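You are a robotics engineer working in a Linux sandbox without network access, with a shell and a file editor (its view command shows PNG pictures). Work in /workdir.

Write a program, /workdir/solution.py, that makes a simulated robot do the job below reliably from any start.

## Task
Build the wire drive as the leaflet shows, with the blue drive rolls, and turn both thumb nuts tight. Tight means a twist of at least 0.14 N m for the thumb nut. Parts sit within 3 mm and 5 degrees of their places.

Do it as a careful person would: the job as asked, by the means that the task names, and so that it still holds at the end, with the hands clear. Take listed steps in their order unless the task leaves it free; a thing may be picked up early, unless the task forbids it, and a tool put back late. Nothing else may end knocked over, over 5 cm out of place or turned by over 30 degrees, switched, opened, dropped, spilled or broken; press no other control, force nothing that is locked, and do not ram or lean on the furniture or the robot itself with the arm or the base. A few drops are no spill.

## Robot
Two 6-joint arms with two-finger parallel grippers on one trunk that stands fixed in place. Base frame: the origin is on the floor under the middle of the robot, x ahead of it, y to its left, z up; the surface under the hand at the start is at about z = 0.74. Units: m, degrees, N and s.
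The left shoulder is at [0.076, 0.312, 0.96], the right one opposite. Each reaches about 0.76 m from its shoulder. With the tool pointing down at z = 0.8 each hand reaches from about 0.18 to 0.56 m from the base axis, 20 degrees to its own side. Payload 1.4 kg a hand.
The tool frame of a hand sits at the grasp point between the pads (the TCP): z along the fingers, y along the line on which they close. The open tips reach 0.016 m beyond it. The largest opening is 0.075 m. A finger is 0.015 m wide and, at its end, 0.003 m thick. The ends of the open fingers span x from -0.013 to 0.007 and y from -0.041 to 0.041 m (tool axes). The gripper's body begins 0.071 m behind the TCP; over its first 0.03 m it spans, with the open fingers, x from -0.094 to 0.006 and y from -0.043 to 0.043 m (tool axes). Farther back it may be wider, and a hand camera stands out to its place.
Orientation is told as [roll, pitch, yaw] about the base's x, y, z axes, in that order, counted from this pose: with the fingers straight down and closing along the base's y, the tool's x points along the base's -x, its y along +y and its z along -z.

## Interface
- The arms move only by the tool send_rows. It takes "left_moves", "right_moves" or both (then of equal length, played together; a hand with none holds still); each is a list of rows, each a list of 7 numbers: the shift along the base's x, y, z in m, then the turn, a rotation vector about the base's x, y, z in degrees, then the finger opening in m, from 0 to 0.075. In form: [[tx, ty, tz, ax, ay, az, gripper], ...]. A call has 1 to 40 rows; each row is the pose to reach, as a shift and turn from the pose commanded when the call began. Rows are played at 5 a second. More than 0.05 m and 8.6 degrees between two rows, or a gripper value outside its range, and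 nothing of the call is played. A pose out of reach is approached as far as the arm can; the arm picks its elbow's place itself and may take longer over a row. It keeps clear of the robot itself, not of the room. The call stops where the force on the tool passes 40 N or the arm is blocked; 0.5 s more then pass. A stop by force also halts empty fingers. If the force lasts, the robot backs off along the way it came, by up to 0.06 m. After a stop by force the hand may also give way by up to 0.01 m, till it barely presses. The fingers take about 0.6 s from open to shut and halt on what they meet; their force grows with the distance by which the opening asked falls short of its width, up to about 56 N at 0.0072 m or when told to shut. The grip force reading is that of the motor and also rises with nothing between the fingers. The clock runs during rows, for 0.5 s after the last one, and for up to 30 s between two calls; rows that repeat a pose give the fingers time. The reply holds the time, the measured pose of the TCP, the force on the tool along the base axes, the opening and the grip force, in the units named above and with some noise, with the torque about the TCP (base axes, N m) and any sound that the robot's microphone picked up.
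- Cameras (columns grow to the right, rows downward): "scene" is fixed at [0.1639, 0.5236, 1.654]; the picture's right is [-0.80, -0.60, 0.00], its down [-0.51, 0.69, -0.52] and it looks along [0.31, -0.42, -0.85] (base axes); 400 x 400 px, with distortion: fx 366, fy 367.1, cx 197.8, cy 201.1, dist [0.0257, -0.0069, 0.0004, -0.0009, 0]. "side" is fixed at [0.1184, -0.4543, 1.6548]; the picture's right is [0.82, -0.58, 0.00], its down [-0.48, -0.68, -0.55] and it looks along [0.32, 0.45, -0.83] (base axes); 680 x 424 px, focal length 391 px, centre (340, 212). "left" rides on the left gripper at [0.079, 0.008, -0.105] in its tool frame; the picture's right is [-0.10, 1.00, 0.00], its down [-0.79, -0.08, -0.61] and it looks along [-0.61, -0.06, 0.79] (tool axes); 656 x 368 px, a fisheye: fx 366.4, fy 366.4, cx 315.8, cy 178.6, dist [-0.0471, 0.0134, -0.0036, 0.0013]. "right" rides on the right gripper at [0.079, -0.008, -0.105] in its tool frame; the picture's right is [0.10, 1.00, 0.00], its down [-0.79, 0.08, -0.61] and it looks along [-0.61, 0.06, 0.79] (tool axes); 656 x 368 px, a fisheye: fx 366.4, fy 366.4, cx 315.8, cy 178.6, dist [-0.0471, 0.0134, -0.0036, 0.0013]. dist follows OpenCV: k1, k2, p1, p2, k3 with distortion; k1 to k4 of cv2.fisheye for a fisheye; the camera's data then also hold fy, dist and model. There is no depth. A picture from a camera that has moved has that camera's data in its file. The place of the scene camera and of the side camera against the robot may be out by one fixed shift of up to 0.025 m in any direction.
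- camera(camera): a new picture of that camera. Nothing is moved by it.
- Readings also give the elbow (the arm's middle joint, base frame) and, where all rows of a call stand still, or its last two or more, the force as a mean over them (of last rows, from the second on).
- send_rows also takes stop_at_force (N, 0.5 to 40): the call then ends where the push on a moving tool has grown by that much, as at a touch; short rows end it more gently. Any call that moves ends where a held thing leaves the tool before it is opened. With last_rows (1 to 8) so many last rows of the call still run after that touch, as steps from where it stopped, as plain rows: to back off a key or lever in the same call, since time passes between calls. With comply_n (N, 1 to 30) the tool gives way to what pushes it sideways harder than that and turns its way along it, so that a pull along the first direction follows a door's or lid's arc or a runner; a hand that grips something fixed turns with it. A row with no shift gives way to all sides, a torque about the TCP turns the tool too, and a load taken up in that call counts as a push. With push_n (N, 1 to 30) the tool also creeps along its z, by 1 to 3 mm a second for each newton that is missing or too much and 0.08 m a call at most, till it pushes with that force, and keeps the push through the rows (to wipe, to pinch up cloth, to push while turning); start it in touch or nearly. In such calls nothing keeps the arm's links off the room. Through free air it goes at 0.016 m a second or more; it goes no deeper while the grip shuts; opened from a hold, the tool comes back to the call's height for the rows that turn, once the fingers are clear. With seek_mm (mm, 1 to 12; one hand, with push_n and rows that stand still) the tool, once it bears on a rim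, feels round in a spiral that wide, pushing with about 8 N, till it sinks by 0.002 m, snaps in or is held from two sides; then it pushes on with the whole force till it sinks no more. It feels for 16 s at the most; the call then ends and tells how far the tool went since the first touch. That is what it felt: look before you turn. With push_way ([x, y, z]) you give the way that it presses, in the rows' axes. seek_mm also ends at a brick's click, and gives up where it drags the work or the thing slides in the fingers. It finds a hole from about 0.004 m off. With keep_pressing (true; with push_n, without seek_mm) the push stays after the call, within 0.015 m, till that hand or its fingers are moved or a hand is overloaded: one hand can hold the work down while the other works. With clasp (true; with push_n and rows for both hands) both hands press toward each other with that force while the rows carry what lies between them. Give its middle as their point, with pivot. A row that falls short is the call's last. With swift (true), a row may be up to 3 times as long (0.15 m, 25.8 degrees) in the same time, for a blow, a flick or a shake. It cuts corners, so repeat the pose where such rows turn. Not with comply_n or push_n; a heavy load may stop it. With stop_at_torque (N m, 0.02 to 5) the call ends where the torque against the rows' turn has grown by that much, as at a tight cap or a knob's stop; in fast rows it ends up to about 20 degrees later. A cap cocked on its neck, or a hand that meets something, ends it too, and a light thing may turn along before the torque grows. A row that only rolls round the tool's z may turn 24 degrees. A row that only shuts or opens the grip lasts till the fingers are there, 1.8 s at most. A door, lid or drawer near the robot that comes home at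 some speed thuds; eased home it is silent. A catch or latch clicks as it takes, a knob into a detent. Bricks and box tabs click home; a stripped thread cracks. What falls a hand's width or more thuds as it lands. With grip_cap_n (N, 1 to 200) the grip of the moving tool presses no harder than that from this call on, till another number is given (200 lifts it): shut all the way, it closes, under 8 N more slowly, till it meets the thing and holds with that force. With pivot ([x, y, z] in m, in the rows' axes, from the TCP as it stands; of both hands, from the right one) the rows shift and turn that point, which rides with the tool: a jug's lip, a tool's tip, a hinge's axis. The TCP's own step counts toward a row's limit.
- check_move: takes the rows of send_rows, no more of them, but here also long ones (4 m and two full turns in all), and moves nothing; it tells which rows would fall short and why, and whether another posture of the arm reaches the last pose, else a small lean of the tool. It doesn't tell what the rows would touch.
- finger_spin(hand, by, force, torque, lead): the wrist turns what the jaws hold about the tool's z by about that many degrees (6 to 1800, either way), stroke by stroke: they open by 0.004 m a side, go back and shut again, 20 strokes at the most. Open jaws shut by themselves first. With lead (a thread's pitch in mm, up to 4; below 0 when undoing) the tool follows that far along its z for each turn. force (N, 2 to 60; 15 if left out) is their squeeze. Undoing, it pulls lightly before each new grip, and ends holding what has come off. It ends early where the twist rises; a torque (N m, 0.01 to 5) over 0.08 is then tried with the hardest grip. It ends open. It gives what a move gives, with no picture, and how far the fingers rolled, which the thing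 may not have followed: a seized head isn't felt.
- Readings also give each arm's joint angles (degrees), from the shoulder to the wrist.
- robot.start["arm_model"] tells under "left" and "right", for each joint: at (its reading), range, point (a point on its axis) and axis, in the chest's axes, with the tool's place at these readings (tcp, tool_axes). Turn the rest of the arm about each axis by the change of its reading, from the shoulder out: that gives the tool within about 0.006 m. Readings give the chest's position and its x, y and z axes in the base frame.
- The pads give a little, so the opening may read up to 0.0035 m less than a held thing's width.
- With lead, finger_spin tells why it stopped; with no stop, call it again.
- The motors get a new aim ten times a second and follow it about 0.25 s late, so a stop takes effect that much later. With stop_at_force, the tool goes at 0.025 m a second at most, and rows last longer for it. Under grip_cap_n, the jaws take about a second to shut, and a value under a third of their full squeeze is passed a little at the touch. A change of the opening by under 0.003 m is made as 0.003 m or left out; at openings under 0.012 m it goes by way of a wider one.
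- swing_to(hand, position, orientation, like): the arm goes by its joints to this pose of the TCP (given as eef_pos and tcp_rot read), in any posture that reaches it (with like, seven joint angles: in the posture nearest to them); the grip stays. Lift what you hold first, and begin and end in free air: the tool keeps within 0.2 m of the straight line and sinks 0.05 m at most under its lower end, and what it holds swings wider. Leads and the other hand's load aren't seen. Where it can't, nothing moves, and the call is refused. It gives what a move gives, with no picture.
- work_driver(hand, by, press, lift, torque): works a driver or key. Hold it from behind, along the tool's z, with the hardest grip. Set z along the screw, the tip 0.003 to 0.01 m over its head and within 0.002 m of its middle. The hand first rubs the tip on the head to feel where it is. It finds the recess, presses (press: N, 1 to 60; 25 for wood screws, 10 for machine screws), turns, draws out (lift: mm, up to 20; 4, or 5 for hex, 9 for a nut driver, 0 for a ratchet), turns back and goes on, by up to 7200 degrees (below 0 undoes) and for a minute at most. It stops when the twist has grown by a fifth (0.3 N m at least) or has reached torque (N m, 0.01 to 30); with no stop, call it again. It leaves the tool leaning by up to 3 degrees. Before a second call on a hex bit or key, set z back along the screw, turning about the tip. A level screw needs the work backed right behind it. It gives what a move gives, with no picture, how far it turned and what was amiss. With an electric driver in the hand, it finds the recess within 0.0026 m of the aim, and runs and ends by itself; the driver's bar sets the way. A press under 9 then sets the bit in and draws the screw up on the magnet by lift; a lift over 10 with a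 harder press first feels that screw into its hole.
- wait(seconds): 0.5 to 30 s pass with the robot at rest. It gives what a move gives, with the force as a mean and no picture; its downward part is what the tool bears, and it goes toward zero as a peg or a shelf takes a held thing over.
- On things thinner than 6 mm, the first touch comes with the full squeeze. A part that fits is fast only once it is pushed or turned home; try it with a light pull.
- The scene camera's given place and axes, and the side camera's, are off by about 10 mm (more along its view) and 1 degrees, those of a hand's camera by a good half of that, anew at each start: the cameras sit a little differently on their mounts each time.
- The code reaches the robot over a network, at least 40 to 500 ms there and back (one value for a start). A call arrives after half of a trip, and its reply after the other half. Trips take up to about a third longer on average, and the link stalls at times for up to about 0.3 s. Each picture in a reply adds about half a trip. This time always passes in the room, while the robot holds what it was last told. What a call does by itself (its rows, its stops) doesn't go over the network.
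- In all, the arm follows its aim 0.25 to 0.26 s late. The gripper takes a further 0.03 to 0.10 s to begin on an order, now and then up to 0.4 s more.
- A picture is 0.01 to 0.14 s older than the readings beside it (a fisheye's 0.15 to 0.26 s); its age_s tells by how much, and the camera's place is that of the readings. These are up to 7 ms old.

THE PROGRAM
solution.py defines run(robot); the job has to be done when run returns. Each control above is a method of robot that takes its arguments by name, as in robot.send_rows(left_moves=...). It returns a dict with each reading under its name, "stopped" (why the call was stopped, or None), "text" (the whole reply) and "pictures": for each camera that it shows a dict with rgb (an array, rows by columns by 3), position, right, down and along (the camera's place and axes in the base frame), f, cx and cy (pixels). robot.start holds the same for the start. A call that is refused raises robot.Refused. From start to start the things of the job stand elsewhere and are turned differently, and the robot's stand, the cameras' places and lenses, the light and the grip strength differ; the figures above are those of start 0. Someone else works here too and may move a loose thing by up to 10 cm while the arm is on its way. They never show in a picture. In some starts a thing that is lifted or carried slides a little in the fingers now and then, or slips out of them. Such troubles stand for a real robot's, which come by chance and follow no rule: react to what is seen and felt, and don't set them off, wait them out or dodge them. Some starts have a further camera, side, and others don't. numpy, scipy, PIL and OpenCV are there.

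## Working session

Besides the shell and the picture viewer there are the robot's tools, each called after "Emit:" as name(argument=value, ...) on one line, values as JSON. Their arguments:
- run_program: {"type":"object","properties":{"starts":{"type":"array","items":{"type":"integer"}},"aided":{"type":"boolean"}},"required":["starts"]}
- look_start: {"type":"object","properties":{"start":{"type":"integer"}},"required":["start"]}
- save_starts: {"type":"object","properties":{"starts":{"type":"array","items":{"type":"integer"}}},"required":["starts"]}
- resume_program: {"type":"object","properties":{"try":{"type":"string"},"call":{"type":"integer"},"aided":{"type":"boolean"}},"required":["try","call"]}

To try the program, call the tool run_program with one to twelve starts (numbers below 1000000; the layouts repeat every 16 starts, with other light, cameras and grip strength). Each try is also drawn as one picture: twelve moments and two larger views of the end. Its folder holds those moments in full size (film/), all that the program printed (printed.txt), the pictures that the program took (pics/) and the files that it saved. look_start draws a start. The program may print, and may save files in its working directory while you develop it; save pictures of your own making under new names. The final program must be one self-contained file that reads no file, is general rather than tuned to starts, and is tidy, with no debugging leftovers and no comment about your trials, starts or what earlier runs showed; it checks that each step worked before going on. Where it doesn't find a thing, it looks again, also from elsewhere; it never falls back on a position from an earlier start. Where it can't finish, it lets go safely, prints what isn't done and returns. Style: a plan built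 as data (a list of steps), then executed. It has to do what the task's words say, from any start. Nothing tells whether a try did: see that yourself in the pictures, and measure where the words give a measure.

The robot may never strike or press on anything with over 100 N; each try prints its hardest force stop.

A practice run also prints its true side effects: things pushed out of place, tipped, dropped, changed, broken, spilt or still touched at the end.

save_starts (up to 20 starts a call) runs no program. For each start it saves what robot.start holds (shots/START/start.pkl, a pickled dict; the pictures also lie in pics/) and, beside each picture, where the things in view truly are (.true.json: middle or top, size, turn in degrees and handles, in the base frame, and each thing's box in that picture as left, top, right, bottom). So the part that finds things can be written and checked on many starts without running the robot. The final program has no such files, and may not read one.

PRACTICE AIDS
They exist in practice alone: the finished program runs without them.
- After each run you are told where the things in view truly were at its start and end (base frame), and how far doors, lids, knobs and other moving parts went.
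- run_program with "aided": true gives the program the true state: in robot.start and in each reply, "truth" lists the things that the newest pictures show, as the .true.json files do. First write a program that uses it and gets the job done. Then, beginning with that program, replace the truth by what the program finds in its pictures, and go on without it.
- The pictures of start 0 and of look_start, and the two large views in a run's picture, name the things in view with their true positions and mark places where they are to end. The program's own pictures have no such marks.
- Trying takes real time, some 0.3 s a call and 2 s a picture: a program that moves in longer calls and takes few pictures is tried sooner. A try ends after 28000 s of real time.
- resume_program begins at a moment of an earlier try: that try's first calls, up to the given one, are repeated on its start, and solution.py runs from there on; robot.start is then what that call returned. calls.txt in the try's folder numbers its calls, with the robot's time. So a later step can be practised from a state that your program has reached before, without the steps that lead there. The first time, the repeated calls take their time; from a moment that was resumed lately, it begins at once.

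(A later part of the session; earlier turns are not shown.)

```bash
cd /workdir; cat src/l_job.py
```

```text
# ---------------------------------------------------------------- doing the job

PITCH = 1.25
TRIES = 7


def zigzag(count, size=1.3):
    return np.r_[size * (-1.0) ** np.arange(count - 4), 0.9, -0.7, 0, 0]


def offset(goal, place):
    """Shifts (mm) and turns (degrees) of the place against the goal."""
    return untwist(inv(goal) @ place) / DEGREES


class Load:
    """A thing in the fingers: held is its pose in the tool as last seen, expected where the pads should have it."""

    def __init__(self, thing, grip, held):
        self.thing, self.grip, self.kind = thing, grip, thing.kind
        closing = math.degrees(math.atan2(-held[1, 0], held[1, 1]))
        self.contact = pose((*self.kind.hold, grip.floor + 3), turn("z", 90 * round(closing / 90) if self.kind.flat else closing))
        now = held @ self.contact
        squared = pose(now[:3, 3] * (1, 0, 1), rot(cross(now[:3, 1], np.array([0, 1.0, 0]))) @ now[:3, :3])
        self.held = self.expected = squared @ inv(self.contact)

    def firmness(self, slack=1.0):
        """How well the pads fix the thing; slack widens it for sliding and pivoting between them."""
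        axes = self.contact[:3, :3].T
        change = np.block([[axes, axes @ cross(self.contact[:3, 3], np.eye(3))], [np.zeros((3, 3)), axes]])
        return change.T @ belief((1.2 * slack, 0.4, 1.2 * slack), (0.6, 0.8 * slack, 0.3 if self.kind.flat else 5)) @ change

    def slides(self):
        """Poses in the tool to which the thing may have slid."""
        moves = [shift(x, 0, z) for x in (-4, 0, 4) for z in (0, -4, -8)] + [turn("y", a) for a in (-20, -10, 10, 20)]
        return [self.held @ self.contact @ move @ inv(self.contact) for move in moves]


class Job:
    """Carries out the steps of the plan; plate is the plate's place as the working hand last saw it."""

    def __init__(self, robot):
        self.bench = Bench([Arm(robot, side, robot.start) for side in ("left", "right")])
        self.scout = Scout(self.bench)
        self.arm = self.load = self.plate = None

    # ---- taking and letting go

    def spot(self, view, thing, reach):
        """Takes the thing's place from the picture, searching within reach pixels."""
        kind, others = thing.kind, self.bench.solids(thing)
        if reach:
            yaws = np.arange(4) * kind.period / 4 if kind.round and kind.period else (0,)
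            found = search(view, kind.shape, [thing.place @ turn("z", a) for a in yaws], reach, belief((6, 6, 2), (0.3, 0.3, 8)), others)
        else:
            found = fit([view], kind.shape, thing.place, belief((1.5, 1.5, 1), (0.3, 0.3, 2)), others)
        LOG("spot", view, found, thing, reach)
        if found.score < 0.22:
            thing.lost = True
            raise Trouble("the %s is not where it was seen" % kind.name)
        thing.place = upright(found.place)

    def take(self, way, gap=PICKING_GAP):
        bench, arm, thing, grip, planned = self.bench, way.arm, way.thing, way.grip, way.thing.place

        def grasp(rise=0.0):
            place = pose(thing.place[:3, 3], planned) if thing.kind.round else thing.place
            return arm.drawn_in(shift(z=rise) @ place @ grip.tool)

        self.arm, above = arm, max(thing.kind.height + 16, 36) - grip.floor
        bench.travel(arm, grasp(above), opening=grip.width + gap)
        view = arm.look()
        if gap == PICKING_GAP:
            self.scout.confirm(view, thing)
        self.spot(view, thing, 30)
        if gap == PICKING_GAP and cost_of(bench, arm, grasp(), grip.width + gap, thing) == math.inf:
            raise Trouble("the %s needs another grip" % thing.kind.name)
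        arm.settle(grasp(above), grasp(above), grasp(), step=12)
        for _ in range(3):
            self.spot(arm.look(), thing, 0)
            miss = offset(grasp(), arm.tool)[:3]
            LOG("at grasp", miss)
            if np.all(np.abs(miss) < (2.0, 2.3, 1.7)):
                break
            arm.settle(grasp(5), pose(0.5 * (arm.aim - arm.tool)[:3, 3]) @ grasp(), step=3)
        arm.grip(0, grip_cap_n=200)
        LOG("closed", arm.opening, grip.width)
        if not -4 < arm.opening - grip.width < 2:
            thing.lost = True
            self.let_go(grip.width + gap)
            raise Trouble("the fingers did not get the %s" % thing.kind.name)
        self.load = Load(thing, grip, inv(arm.tool) @ thing.place)
        bench.loose.remove(thing)

    def let_go(self, opening):
        arm = self.arm
        arm.play([arm.tool] * 3)
        arm.grip(opening)
        self.load = None
        arm.go(arm.drawn_in(shift(z=15) @ arm.aim), arm.drawn_in(shift(z=38) @ arm.aim), step=8)

    def held_place(self):
        if self.arm.opening < self.load.grip.width - 5:
            raise Trouble("the %s slipped from the fingers" % self.load.kind.name)
        return self.arm.tool @ self.load.held

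    def tool_for(self, place, rise=0.0):
        return self.arm.drawn_in(shift(z=rise) @ place @ inv(self.load.held))

    def sight(self):
        """Looks where the held thing sits in the fingers, and where the plate lies from here."""
        self.held_place()
        view, bench, load = self.arm.look(), self.bench, self.load
        shape, others = load.kind.shape, bench.assembly()
        held = fit([view], shape, view.tool @ load.held, load.firmness(), others, view.tool @ load.expected)
        slid = max((fit([view], shape, view.tool @ start, load.firmness(4), others) for start in load.slides()), key=lambda f: f.score)
        LOG("sight", view, held, slid, self)
        if slid.score > held.score + 0.05:
            held, load.expected = slid, inv(view.tool) @ slid.place
        load.held = inv(view.tool) @ held.place
        self.plate = fit([view], PLATE, bench.plate, belief(1.5, 0.3), others[1:] + [(shape, held.place)]).place
        LOG("plate", view, self)

    def lower(self, goal, depth, wiggle=0.0):
        """Lowers the held thing and presses it down, aiming this much deeper than the goal."""
        count = math.ceil(max(offset(goal, self.held_place())[2] + depth, 5) / 2.5)
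        start, end = self.arm.aim, self.tool_for(goal, -depth)
        tools = [between(start, end, (k + 1) / count) for k in range(count)]
        tools += [self.tool_for(goal @ turn("z", wiggle * a), -depth) for a in (0.5, 1, 0.3, -0.3, -1, -0.5) * bool(wiggle) + (0,) * 6]
        self.arm.play(tools, zigzag(len(tools)))
        LOG("lower", offset(goal, self.held_place()))

    def set_down(self, place):
        """Stands the held thing on the mat."""
        bench, thing, width = self.bench, self.load.thing, self.load.grip.width
        bench.travel(self.arm, self.tool_for(place, 30), load=self.load)
        self.sight()
        self.arm.settle(self.tool_for(place, 8), step=8)
        self.lower(place, 6)
        thing.place = upright(self.held_place())
        thing.place[2, 3] = place[2, 3]
        bench.loose.append(thing)
        self.let_go(width + PICKING_GAP)

    def fetch(self, step):
        """Takes up a part for this step. Returns the pose on the plate in which it is to go on."""
        bench = self.bench
        for relay in (True, False, False):
            way = best_way(bench, [t for t in bench.loose if t.kind is step.kind], bench.plate @ step.seat @ turn("z", step.swing), relay)
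            if way is None or way.cost == math.inf:
                break
            LOG("way", step.label, way)
            self.take(way)
            end = way.end @ turn("z", heading(way.grip.tool @ self.load.held) * step.kind.round)
            if way.final:
                return inv(bench.plate) @ end
            self.set_down(end)
        raise Trouble("no arm can bring the %s" % step.label)

    # ---- putting parts on

    def feel(self, goal, entry, aside):
        """Lands the thing a little short of its pin or pocket and slides it over it. Returns its height over the goal."""
        arm = self.arm
        frame = turn("z", bearing(arm, goal[:3, 3]))[:3, :3]
        arm.settle(self.tool_for(pose(frame @ (-2, aside, entry + 6)) @ goal), step=6)
        LOG("felt from", frame.T @ (self.held_place() - goal)[:3, 3])
        path = [(-2, z) for z in (4, 2.5, 1, -0.5, -2, -3.5, -5, -6.5)] + [(r, -7) for r in (-1, 0, 1, 0, -1.5, -3, -4.5, -3, -1.5)]
        path += [(0, -9)] + [(0, -11)] * 4
        wiggle = np.sin(np.arange(len(path)) * 1.1) * np.r_[np.zeros(6), np.full(len(path) - 10, 2.0 * self.load.kind.flat), np.zeros(4)]
        arm.play([self.tool_for(pose(frame @ (r, aside, entry + z)) @ goal @ turn("z", a)) for (r, z), a in zip(path, wiggle)], zigzag(len(path)))
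        LOG("felt to", aside, entry, frame.T @ (self.held_place() - goal)[:3, 3])
        return offset(goal, self.held_place())[2]

    def landings(self, step, goal):
        """Lands the held thing on its pin or pocket again and again, and yields its height over the goal each time."""
        clear = max(step.entry, STUD_TOP - goal[2, 3] if step.kind is BLUE_ROLL else 0)
        self.bench.travel(self.arm, self.tool_for(self.bench.plate @ goal, clear + 16), load=self.load)
        self.sight()
        for aside in (0, 0, 1, -1, 0, 2, -2):
            self.arm.go(self.tool_for(self.plate @ goal, clear + 8), step=6)
            self.sight()
            yield self.feel(self.plate @ goal, step.entry, aside)

    def push_home(self, step, goal):
        """Presses the held thing down to its seat, swings it shut and lets it go."""
        self.lower(self.plate @ goal, 7)
        seat = goal if step.kind.round else step.seat @ turn("z", -step.swing / 8)
        if step.swing:
            self.lower(self.plate @ seat, 3)
        for _ in range(3):
            self.sight()
            miss = offset(self.plate @ seat, self.held_place())
            LOG("pushed", miss)
            if miss[2] < 2.0:
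                break
            self.lower(self.plate @ seat, 11, 9.0 if step.kind.round else 2.0)
        if miss[2] > step.entry - 3:
            raise Trouble("the %s did not go down" % step.label)
        self.bench.fitted[step.label] = Thing(step.kind, seat)
        self.let_go(self.load.grip.width + PLACING_GAP)

    def inspect(self, step, view):
        """Measures the fitted part in the picture. Returns its pose on the plate."""
        bench, thing = self.bench, self.bench.fitted[step.label]
        self.plate = fit([view], PLATE, bench.plate, belief(1.5, 0.3), bench.assembly()[1:]).place
        seat = self.plate @ pose(step.seat[:3, 3], thing.place)
        yaws = np.arange(3) * step.kind.period / 3 if step.kind.round else (0, -8, 8)
        starts = [seat @ turn("z", a) for a in sorted(set(yaws))] + [seat @ shift(z=z) for z in (3.5, 7, 11)]
        found = max((fit([view], step.kind.shape, start, belief((0.7, 0.7, 3), (1, 1, 5)), bench.assembly(self.plate, thing)) for start in starts),
                    key=lambda f: f.score)
        LOG("inspect", view, found, step, self)
        if found.score < 0.22:
            self.unfit(step, seat).lost = True
            raise Trouble("the %s is not on the plate" % step.label)
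        return inv(self.plate) @ found.place

    def unfit(self, step, place):
        """Counts a fitted part among the loose ones again."""
        thing = self.bench.fitted.pop(step.label)
        thing.place = upright(place)
        self.bench.loose.append(thing)
        return thing

    def check(self, step):
        """Looks whether the part sits right, and seats it again if not."""
        for allowed in (2.0, 2.4, 2.8, 2.8):
            place = self.inspect(step, self.arm.look())
            miss = offset(step.seat, place)
            yaw = 0.0 if step.kind.round else miss[5] + step.swing / 6
            if abs(miss[2]) < allowed and abs(yaw) < allowed * (1.0 if step.swing else 1.4):
                self.bench.fitted[step.label].place = step.seat @ turn("z", heading(place))
                return
            thing = self.unfit(step, self.plate @ place)
            options = holds(self.bench, thing, thing.place, PLACING_GAP)
            if not options:
                break
            self.take(Way(*options[0], thing, thing.place), PLACING_GAP + 2)
            self.sight()
            self.push_home(step, step.seat @ turn("z", heading(inv(self.plate) @ self.held_place())))
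        raise Trouble("the %s does not sit right" % step.label)

    def fit(self, step):
        if step.label not in self.bench.fitted:
            goal = self.fetch(step)
            if not any(height < step.entry - 4 for height in self.landings(step, goal)):
                raise Trouble("the %s did not go in" % step.label)
            self.push_home(step, goal)
        self.check(step)

    # ---- the thumb nuts

    def start(self, step):
        """Turns the nut onto its stud till a light pull doesn't lift it off."""
        goal = self.fetch(step) @ turn("z", 25)
        for _ in self.landings(step, goal):
            path = [(-2, -a) for a in (*range(5, 51, 5), 50)] + [(z, -50) for z in (3, 8, 13, 17, 17, 17, 17, 17)]
            self.arm.play([self.tool_for(self.plate @ goal @ turn("z", a), z) for z, a in path], zigzag(len(path)))
            self.sight()
            height = offset(self.plate @ goal, self.held_place())[2]
            LOG("pulled", height)
            if height < step.entry + 3:
                self.bench.fitted[step.label] = Thing(NUT, shift(z=step.entry) @ step.seat)
                self.let_go(self.load.grip.width + 9)
                return
        raise Trouble("the thread did not take the %s" % step.label)

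    def tighten(self, step):
        if step.label not in self.bench.fitted:
            self.start(step)
        bench, wrench = self.bench, min((Wrench(arm, self.bench.plate @ step.seat) for arm in self.bench.arms), key=lambda w: w.cost)
        self.arm = wrench.arm
        bench.travel(self.arm, wrench.at(0, 38), opening=wrench.opening)
        height = offset(step.seat, self.inspect(step, self.arm.look()))[2]
        wrench.centre = (self.plate @ step.seat)[:3, 3]
        self.arm.settle(wrench.at(0, 26), wrench.at(0, -1), step=8)
        tight = wrench.run_down(height / PITCH * 360)
        self.let_go(wrench.opening)
        height = offset(step.seat, self.inspect(step, self.arm.look()))[2]
        if not tight or height > 2.2:
            raise Trouble("the %s is not tight yet" % step.label)
        bench.fitted[step.label].place = step.seat

    # ---- the whole job

    def recover(self):
        """After trouble: sets down what the hand holds, or notes that it is gone."""
        bench, arm, load = self.bench, self.arm, self.load
        if load is not None and arm.opening > load.grip.width - 5:
            places = sorted(free_places(bench, load.thing), key=lambda place: effort(arm, self.tool_for(place)) + norm((place - arm.tool)[:2, 3]) / 300)
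            for place in places[:30]:
                if cost_of(bench, arm, self.tool_for(place), load.grip.width + PICKING_GAP, None) < math.inf:
                    return self.set_down(place)
            raise Trouble("there is no room to set down the %s" % load.kind.name)
        if load is not None:
            load.thing.place, load.thing.lost, self.load = upright(arm.tool @ load.held), True, None
            bench.loose.append(load.thing)

    def carry_out(self, step):
        for _ in range(TRIES):
            try:
                self.recover()
                self.scout.find_lost()
                return getattr(self, step.action)(step)
            except Trouble as trouble:
                print("%s %s: %s" % (step.action, step.label, trouble))
        raise Trouble("gave up after %d tries" % TRIES)

    def withdraw(self):
        """Lets go of whatever is held and takes both hands away."""
        for action in [self.recover] + [functools.partial(self.bench.move, arm, arm.home) for arm in self.bench.arms]:
            try:
                action()
            except Trouble as trouble:
                print("While clearing the hands: %s" % trouble)


class Wrench:
    """Turns a thumb nut stroke by stroke. With the tool tilted like this, the wrist stays over the stud."""

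    GRIP = Grip(NUT, 0, 16, NUT.floors[0])

    def __init__(self, arm, seat):
        self.arm, self.centre, self.opening = arm, seat[:3, 3], self.GRIP.width + 9
        self.facing = bearing(arm, self.centre)
        self.sweep = max((a for a in range(0, 81, 5) if all(strain(arm, self.at(b, 0)) < 0.7 for b in (0, -a, a))), default=0)
        self.cost = effort(arm, self.at(0, 0)) - self.sweep / 10

    def at(self, yaw, height):
        return pose(self.centre + (0, 0, height), turn("z", self.facing + yaw)) @ self.GRIP.tool

    @property
    def yaw(self):
        return heading(self.arm.tool @ inv(self.at(0, 0)))

    def stroke(self, end, size, height, **options):
        yaws = np.linspace(self.yaw, end, math.ceil(abs(end - self.yaw) / size) + 1)[1:]
        return self.arm.play([self.arm.aim] + [self.at(a, height) for a in (*yaws, end, end, end)], (1.5, -1.1, 0), **options)

    def turn_back(self, end):
        self.arm.play([self.arm.tool] * 2)
        if not self.stroke(end, 18, -1, opening=self.opening, swift=True):
            raise Trouble("the open fingers were stopped at the nut")

    def run_down(self, left):
        """Turns the nut on with a light grip, slowly over the last of the degrees left. Tells whether it got tight."""
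        while left > -700:
            self.turn_back(self.sweep)
            far = left > 500
            free = self.stroke(-self.sweep, 16 if far else 7.5, -2, opening=0, grip_cap_n=24, stop_at_torque=0.15, swift=far)
            left -= max(self.sweep - self.yaw, 20)
            LOG("stroke", left, self.yaw, free, self.arm.opening, self.arm.moment, self.arm.tool[:3, 3] - self.at(self.yaw, 0)[:3, 3])
            if (not free or left < -300) and left < 700 and self.pull_tight():
                return True
        return False

    def pull_tight(self):
        """Turns on with the full grip till the wrist lags behind and its torque is well over what is asked."""
        arm, held_up = self.arm, 0
        self.turn_back(min(self.sweep, 30))
        arm.grip(0, grip_cap_n=200)
        for yaw in np.arange(self.yaw - 3, -min(self.sweep, 40), -3):
            if not arm.play([self.at(yaw, -2)] * 2) or arm.opening < self.GRIP.width - 4:
                break
            LOG("tight", self.yaw - yaw, arm.moment)
            held_up += self.yaw - yaw > 3.0 and arm.moment[2] > 0.38
            if held_up == 2:
                return True
        return False


def run(robot):
    job, left = Job(robot), list(PLAN)
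    try:
        job.scout.take_stock(robot.start["pictures"])
        while left:
            job.carry_out(left[0])
            LOG("done", left[0], job)
            left.pop(0)
    except (Trouble, robot.Refused) as trouble:
        print("Stopped: %s" % trouble)
    job.withdraw()
    print("Not done: " + ", ".join("%s %s" % (step.action, step.label) for step in left) if left else "The wire drive is built.")
```

```bash
cd /workdir; cat dev/dbg.py dev/lib.py; cat solution.py; ls runs/029_start48 | head -50
```

```text
from t_way import *
import lib as L, contextlib, traceback
N=[0];CALLS=[0];NOW=[0];T0=time.time();JOB=[None]
def fmt(x): return ('%.2f'%x) if isinstance(x,(float,np.floating)) else str(x)
def d6(a,b): return untwist(inv(a)@b)/DEGREES
def snap(view,items,tag):
    N[0]+=1;cv2.imwrite('s%03d_%s.jpg'%(CALLS[0],tag),draw(view,items,2))
def LOG(tag,*a):
    T='[%d %.0fs]'%(CALLS[0],NOW[0])
    if tag=='spot':
        v,f,th,reach=a;print(T,'spot',th.kind.name,reach,fmt(f.score),d6(th.place,f.place));snap(v,[(th.kind.shape,f.place)],'spot')
    elif tag=='sight':
        v,h,s,J=a;print(T,'sight',fmt(h.score),d6(v.tool@J.load.held,h.place),'slid',fmt(s.score),*(['SLID',d6(v.tool@J.load.held,s.place)] if s.score>h.score+0.05 else []),end=' ')
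    elif tag=='plate':
        v,J=a;print('plate',d6(J.bench.plate,J.plate)[:3]);snap(v,[(J.load.kind.shape,v.tool@J.load.held)]+J.bench.assembly(J.plate),'sight')
    elif tag=='inspect':
        v,f,st,J=a;print(T,'INSPECT',st.label,fmt(f.score),d6(J.plate@st.seat,f.place));snap(v,[(st.kind.shape,f.place)]+J.bench.assembly(J.plate,J.bench.fitted[st.label]),'check')
    elif tag=='way':
        l,w=a;print(T,'WAY',l,w.thing.place[:2,3].round(),w.arm.side,fmt(w.cost),'tilt',w.grip.tilt,'closing',w.grip.closing,w.grip.floor,'' if w.final else 'RELAY %s'%w.end[:2,3].round())
    elif tag=='stock':
        B=a[0].bench;print(T,'STOCK',len(a[0].views),'views; plate',B.plate[:3,3],fmt(heading(B.plate)),'leaflet',B.leaflet[:3,3],fmt(heading(B.leaflet)),'bare',len(B.bare),'lost',[t.kind.name for t in B.loose if t.lost],'res',np.array([untwist(s@inv(m.true(ang,m.errors))@B.plate)/DEGREES for m,ang,s,w in B.sights]).std(0))
    elif tag=='done':
        st,J=a;i=PLAN.index(st);print(T,'DONE',i,st.action,st.label,'real %.0f cpu %.0f'%(time.time()-T0,time.process_time()));save(J,i)
    else: print(T,tag,*map(fmt,a))
L.LOG=LOG
class Counting:
    def __init__(s,r): s._r=r
    def __getattr__(s,n):
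        x=getattr(s._r,n)
        if n in('start','Refused'): return x
        def f(**k):
            CALLS[0]+=1;o=x(**k);NOW[0]=o.get('time_s',NOW[0])
            if o.get('stopped') or any(w in o['text'] for w in ('out of reach','ound','click','thud','crack')): print('   !!',CALLS[0],n,o.get('stopped'),[l for l in o['text'].split('\n') if not l.startswith(('left','right','chest','time','stopped'))])
            return o
        return f
def _named():
    d={n:o for n,o in vars(L).items() if isinstance(o,(Kind,Shape))}
    return d
def save(job,tag):
    ids={id(o):n for n,o in _named().items()}
    class P(pickle.Pickler):
        def persistent_id(s,o): return 'robot' if isinstance(o,Counting) else ids.get(id(o))
    for a in job.bench.arms: a.reply={k:v for k,v in a.reply.items() if k!='pictures'};a.lens._tensor=a.lens._maps=None
    with open('ck_%s.pkl'%tag,'wb') as f: P(f).dump((job,CALLS[0]))
def load(path,robot):
    nm=_named()
    class U(pickle.Unpickler):
        def persistent_load(s,n): return robot if n=='robot' else nm[n]
    job,CALLS[0]=U(open(path,'rb')).load();return job
def logged(f):
    def run(robot):
        with open('out.txt','w',buffering=1) as o, contextlib.redirect_stdout(o):
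            try: f(Counting(robot))
            except Exception: traceback.print_exc(file=o)
    return run
def resume(path,robot,upto=99):
    job=load(path,robot);k=int(path.split('ck_')[-1][:-4])
    try:
        for st in PLAN[k+1:upto]: job.carry_out(st);LOG('done',st,job)
    except Trouble as t: print('Stopped',t)
    job.withdraw()
import glob,os,json,sys,pickle,time
_src=sorted(glob.glob('/workdir/src/*.py'))
for _f in _src: exec(compile(open(_f).read(),_f,'exec'))
np.set_printoptions(precision=2,suppress=True,linewidth=170)
def loadpic(path):
    p=json.load(open(path+'.json'));p['rgb']=cv2.imread(path+'.png')[:,:,::-1].copy();return p
def loadview(path): return View(loadpic(path))
def draw(view,items,scale=2,crop=None,flip=True,gain=1.0):
    im=cv2.resize(np.clip(view.rgb[:,:,::-1]*float(gain),0,255).astype('uint8'),None,fx=scale,fy=scale,interpolation=cv2.INTER_CUBIC)
    cols=[(0,255,255),(255,0,255),(255,255,0),(0,0,255),(0,255,0)];allp=[]
    for i,(s,T) in enumerate(items):
        _,px,_,_=outline(view,s,T,[x for j,x in enumerate(items) if j!=i]);allp.append(px)
        for u,v in (px+0.5)*scale-0.5: 
            im[int(round(v)),int(round(u))]=cols[i%5]
            if scale>2: im[int(round(v)):int(round(v))+2,int(round(u)):int(round(u))+2]=cols[i%5]
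    if crop:
        c=view.project(apply(items[0][1],items[0][0].centre))*scale;w,h=crop[0]*scale,crop[1]*scale
        im=cv2.getRectSubPix(im,(int(w),int(h)),(float(round(c[0]))+0.5,float(round(c[1]))+0.5))
    return im[::-1,::-1].copy() if flip and view.fisheye else im
def mont(path,ims,cols,labels=None):
    ims=[i.copy() for i in ims]
    if labels:
        for i,l in zip(ims,labels): cv2.putText(i,str(l),(3,13),0,0.45,(255,255,255),1)
    h=max(i.shape[0] for i in ims);w=max(i.shape[1] for i in ims)
    ims=[np.pad(i,((0,h-i.shape[0]),(0,w-i.shape[1]),(0,0))) for i in ims]
    while len(ims)%cols: ims.append(np.zeros_like(ims[0]))
    cv2.imwrite(path,np.vstack([np.hstack(ims[i:i+cols]) for i in range(0,len(ims),cols)]))
def calibrate(make,P,free,obs,sigmas=(1.5,1,1,0.8,0.8),prior=None,poseprior=None):
    """obs: list of [view,place,others]; each has its own 6-dof pose. Fits the free dimension parameters."""
    P=dict(P);P0=dict(P)
    for sigma in sigmas:
        cache={};n=len(free)
        def shapes(v):
            a=getattr(v,'arg',())
            if a not in cache: cache[a]=make(P,*a),[make({**P,k:P[k]+1e-3},*a) for k in free]
            return cache[a]
        H=np.eye(n)/9.0;g=-np.array([P[k]-P0[k] for k in free])/9.0;keep=[]
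        for k,w in (prior or {}).items(): i=free.index(k);H[i,i]+=w;g[i]-=w*(P[k]-P0[k])
        for o in obs:
            vs,T,others=o[:3];vs=vs if isinstance(vs,list) else [vs]
            A=np.zeros((6+n,6+n));b=np.zeros(6+n)
            for v in vs:
                S,Sd=shapes(v);pts,px,nr,sc=outline(v,S,T,others)
                if len(pts)<4: continue
                C=inv(v.frame)@T;eye=inv(C)[:3,3];allp,_=S.edges(eye)
                d={tuple(p):i for i,p in enumerate(allp)};idx=[d[tuple(p)] for p in pts]
                off,w=v.candidates(px,nr,math.ceil(2.5*sigma));w=w*np.exp(-off**2/2/sigma**2);tot=w.sum(1);miss=(w*off).sum(1)/(tot+1e-9)
                tr=tot/(tot+0.15)*np.minimum(sc*S.step,5)/(12*sigma**2);seen=apply(C,pts)
                sl=np.stack([((v.pixels(seen+0.01*C[:3,k])-px)*nr).sum(1) for k in range(3)],1)*100
                cols=[]
                for s in Sd:
                    e=s.edges(eye)[0]
                    cols.append(((e[idx]-pts)*sl).sum(1)*1e3 if len(e)==len(allp) else np.zeros(len(pts)))
                J=np.hstack([sl,cross(pts,sl),np.array(cols).T]);A+=(J.T*tr)@J;b+=J.T@(tr*miss)
            A[:6,:6]+=belief(20,10) if poseprior is None else poseprior
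            if len(o)>3: b[:6]-=poseprior@untwist(inv(o[3])@T)
            K=np.linalg.solve(A[:6,:6],np.c_[A[:6,6:],b[:6]]);H+=A[6:,6:]-A[6:,:6]@K[:,:n];g+=b[6:]-A[6:,:6]@K[:,n];keep.append(K)
        d=np.linalg.solve(H,g)
        for k,x in zip(free,d): P[k]+=x
        for o,K in zip(obs,keep): o[1]=o[1]@twist(K[:,n]-K[:,:n]@d)
    print(', '.join(f'{k}={P[k]:.2f}({s:.2f})' for k,s in zip(free,np.sqrt(np.diag(inv(H))))))
    return P
def rpy(e): return turn('z',e[2])@turn('y',e[1])@turn('x',e[0])@DOWN
def toolpose(o,n): return pose(np.array(o[n+'_eef_pos'])*1000,rpy(o[n+'_tcp_rot']))
def startpkl(s): return pickle.load(open(f'/workdir/shots/{s}/start.pkl','rb'))
def mount_old(pic,tool,opening=75.0):
    """true camera pose in the tool frame"""
    v=View(pic);v.frame=inv(tool)@v.given;S=hand_shape(opening);best=None
    for dz in (-14,-7,0,7,14):
        T=pose(v.frame[:3,2]*dz)
        for sc,a,b in best_slides(v,S,T,(),50,2):
            f=fit([v],S,pose(T[:3,3]+(v.rays(b)-v.rays(a))*110),belief(7,0.35),expected=np.eye(4),sigmas=(4,3,2,1.4,1,0.8))
            if best is None or f.score>best.score: best=f
    return v.frame,inv(best.place)@v.frame,best.score
import sys; sys.path.insert(0,'/workdir/dev')
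import dbg
run=dbg.logged(dbg.L.run)
calls.txt
ck_0.pkl
ck_1.pkl
ck_10.pkl
ck_11.pkl
ck_12.pkl
ck_13.pkl
ck_14.pkl
ck_2.pkl
ck_3.pkl
ck_4.pkl
ck_5.pkl
ck_6.pkl
ck_7.pkl
ck_8.pkl
ck_9.pkl
film
film.png
out.txt
pics
printed.txt
s041_spot.jpg
s043_spot.jpg
s046_sight.jpg
s048_sight.jpg
s052_sight.jpg
s056_check.jpg
s058_spot.jpg
s060_spot.jpg
s063_sight.jpg
s065_sight.jpg
s069_sight.jpg
s073_check.jpg
s085_spot.jpg
s087_spot.jpg
s090_sight.jpg
s092_sight.jpg
s096_sight.jpg
s100_check.jpg
s102_spot.jpg
s104_spot.jpg
s107_sight.jpg
s109_sight.jpg
s113_sight.jpg
s117_check.jpg
s120_spot.jpg
s122_spot.jpg
s125_sight.jpg
s127_sight.jpg
s131_sight.jpg
```

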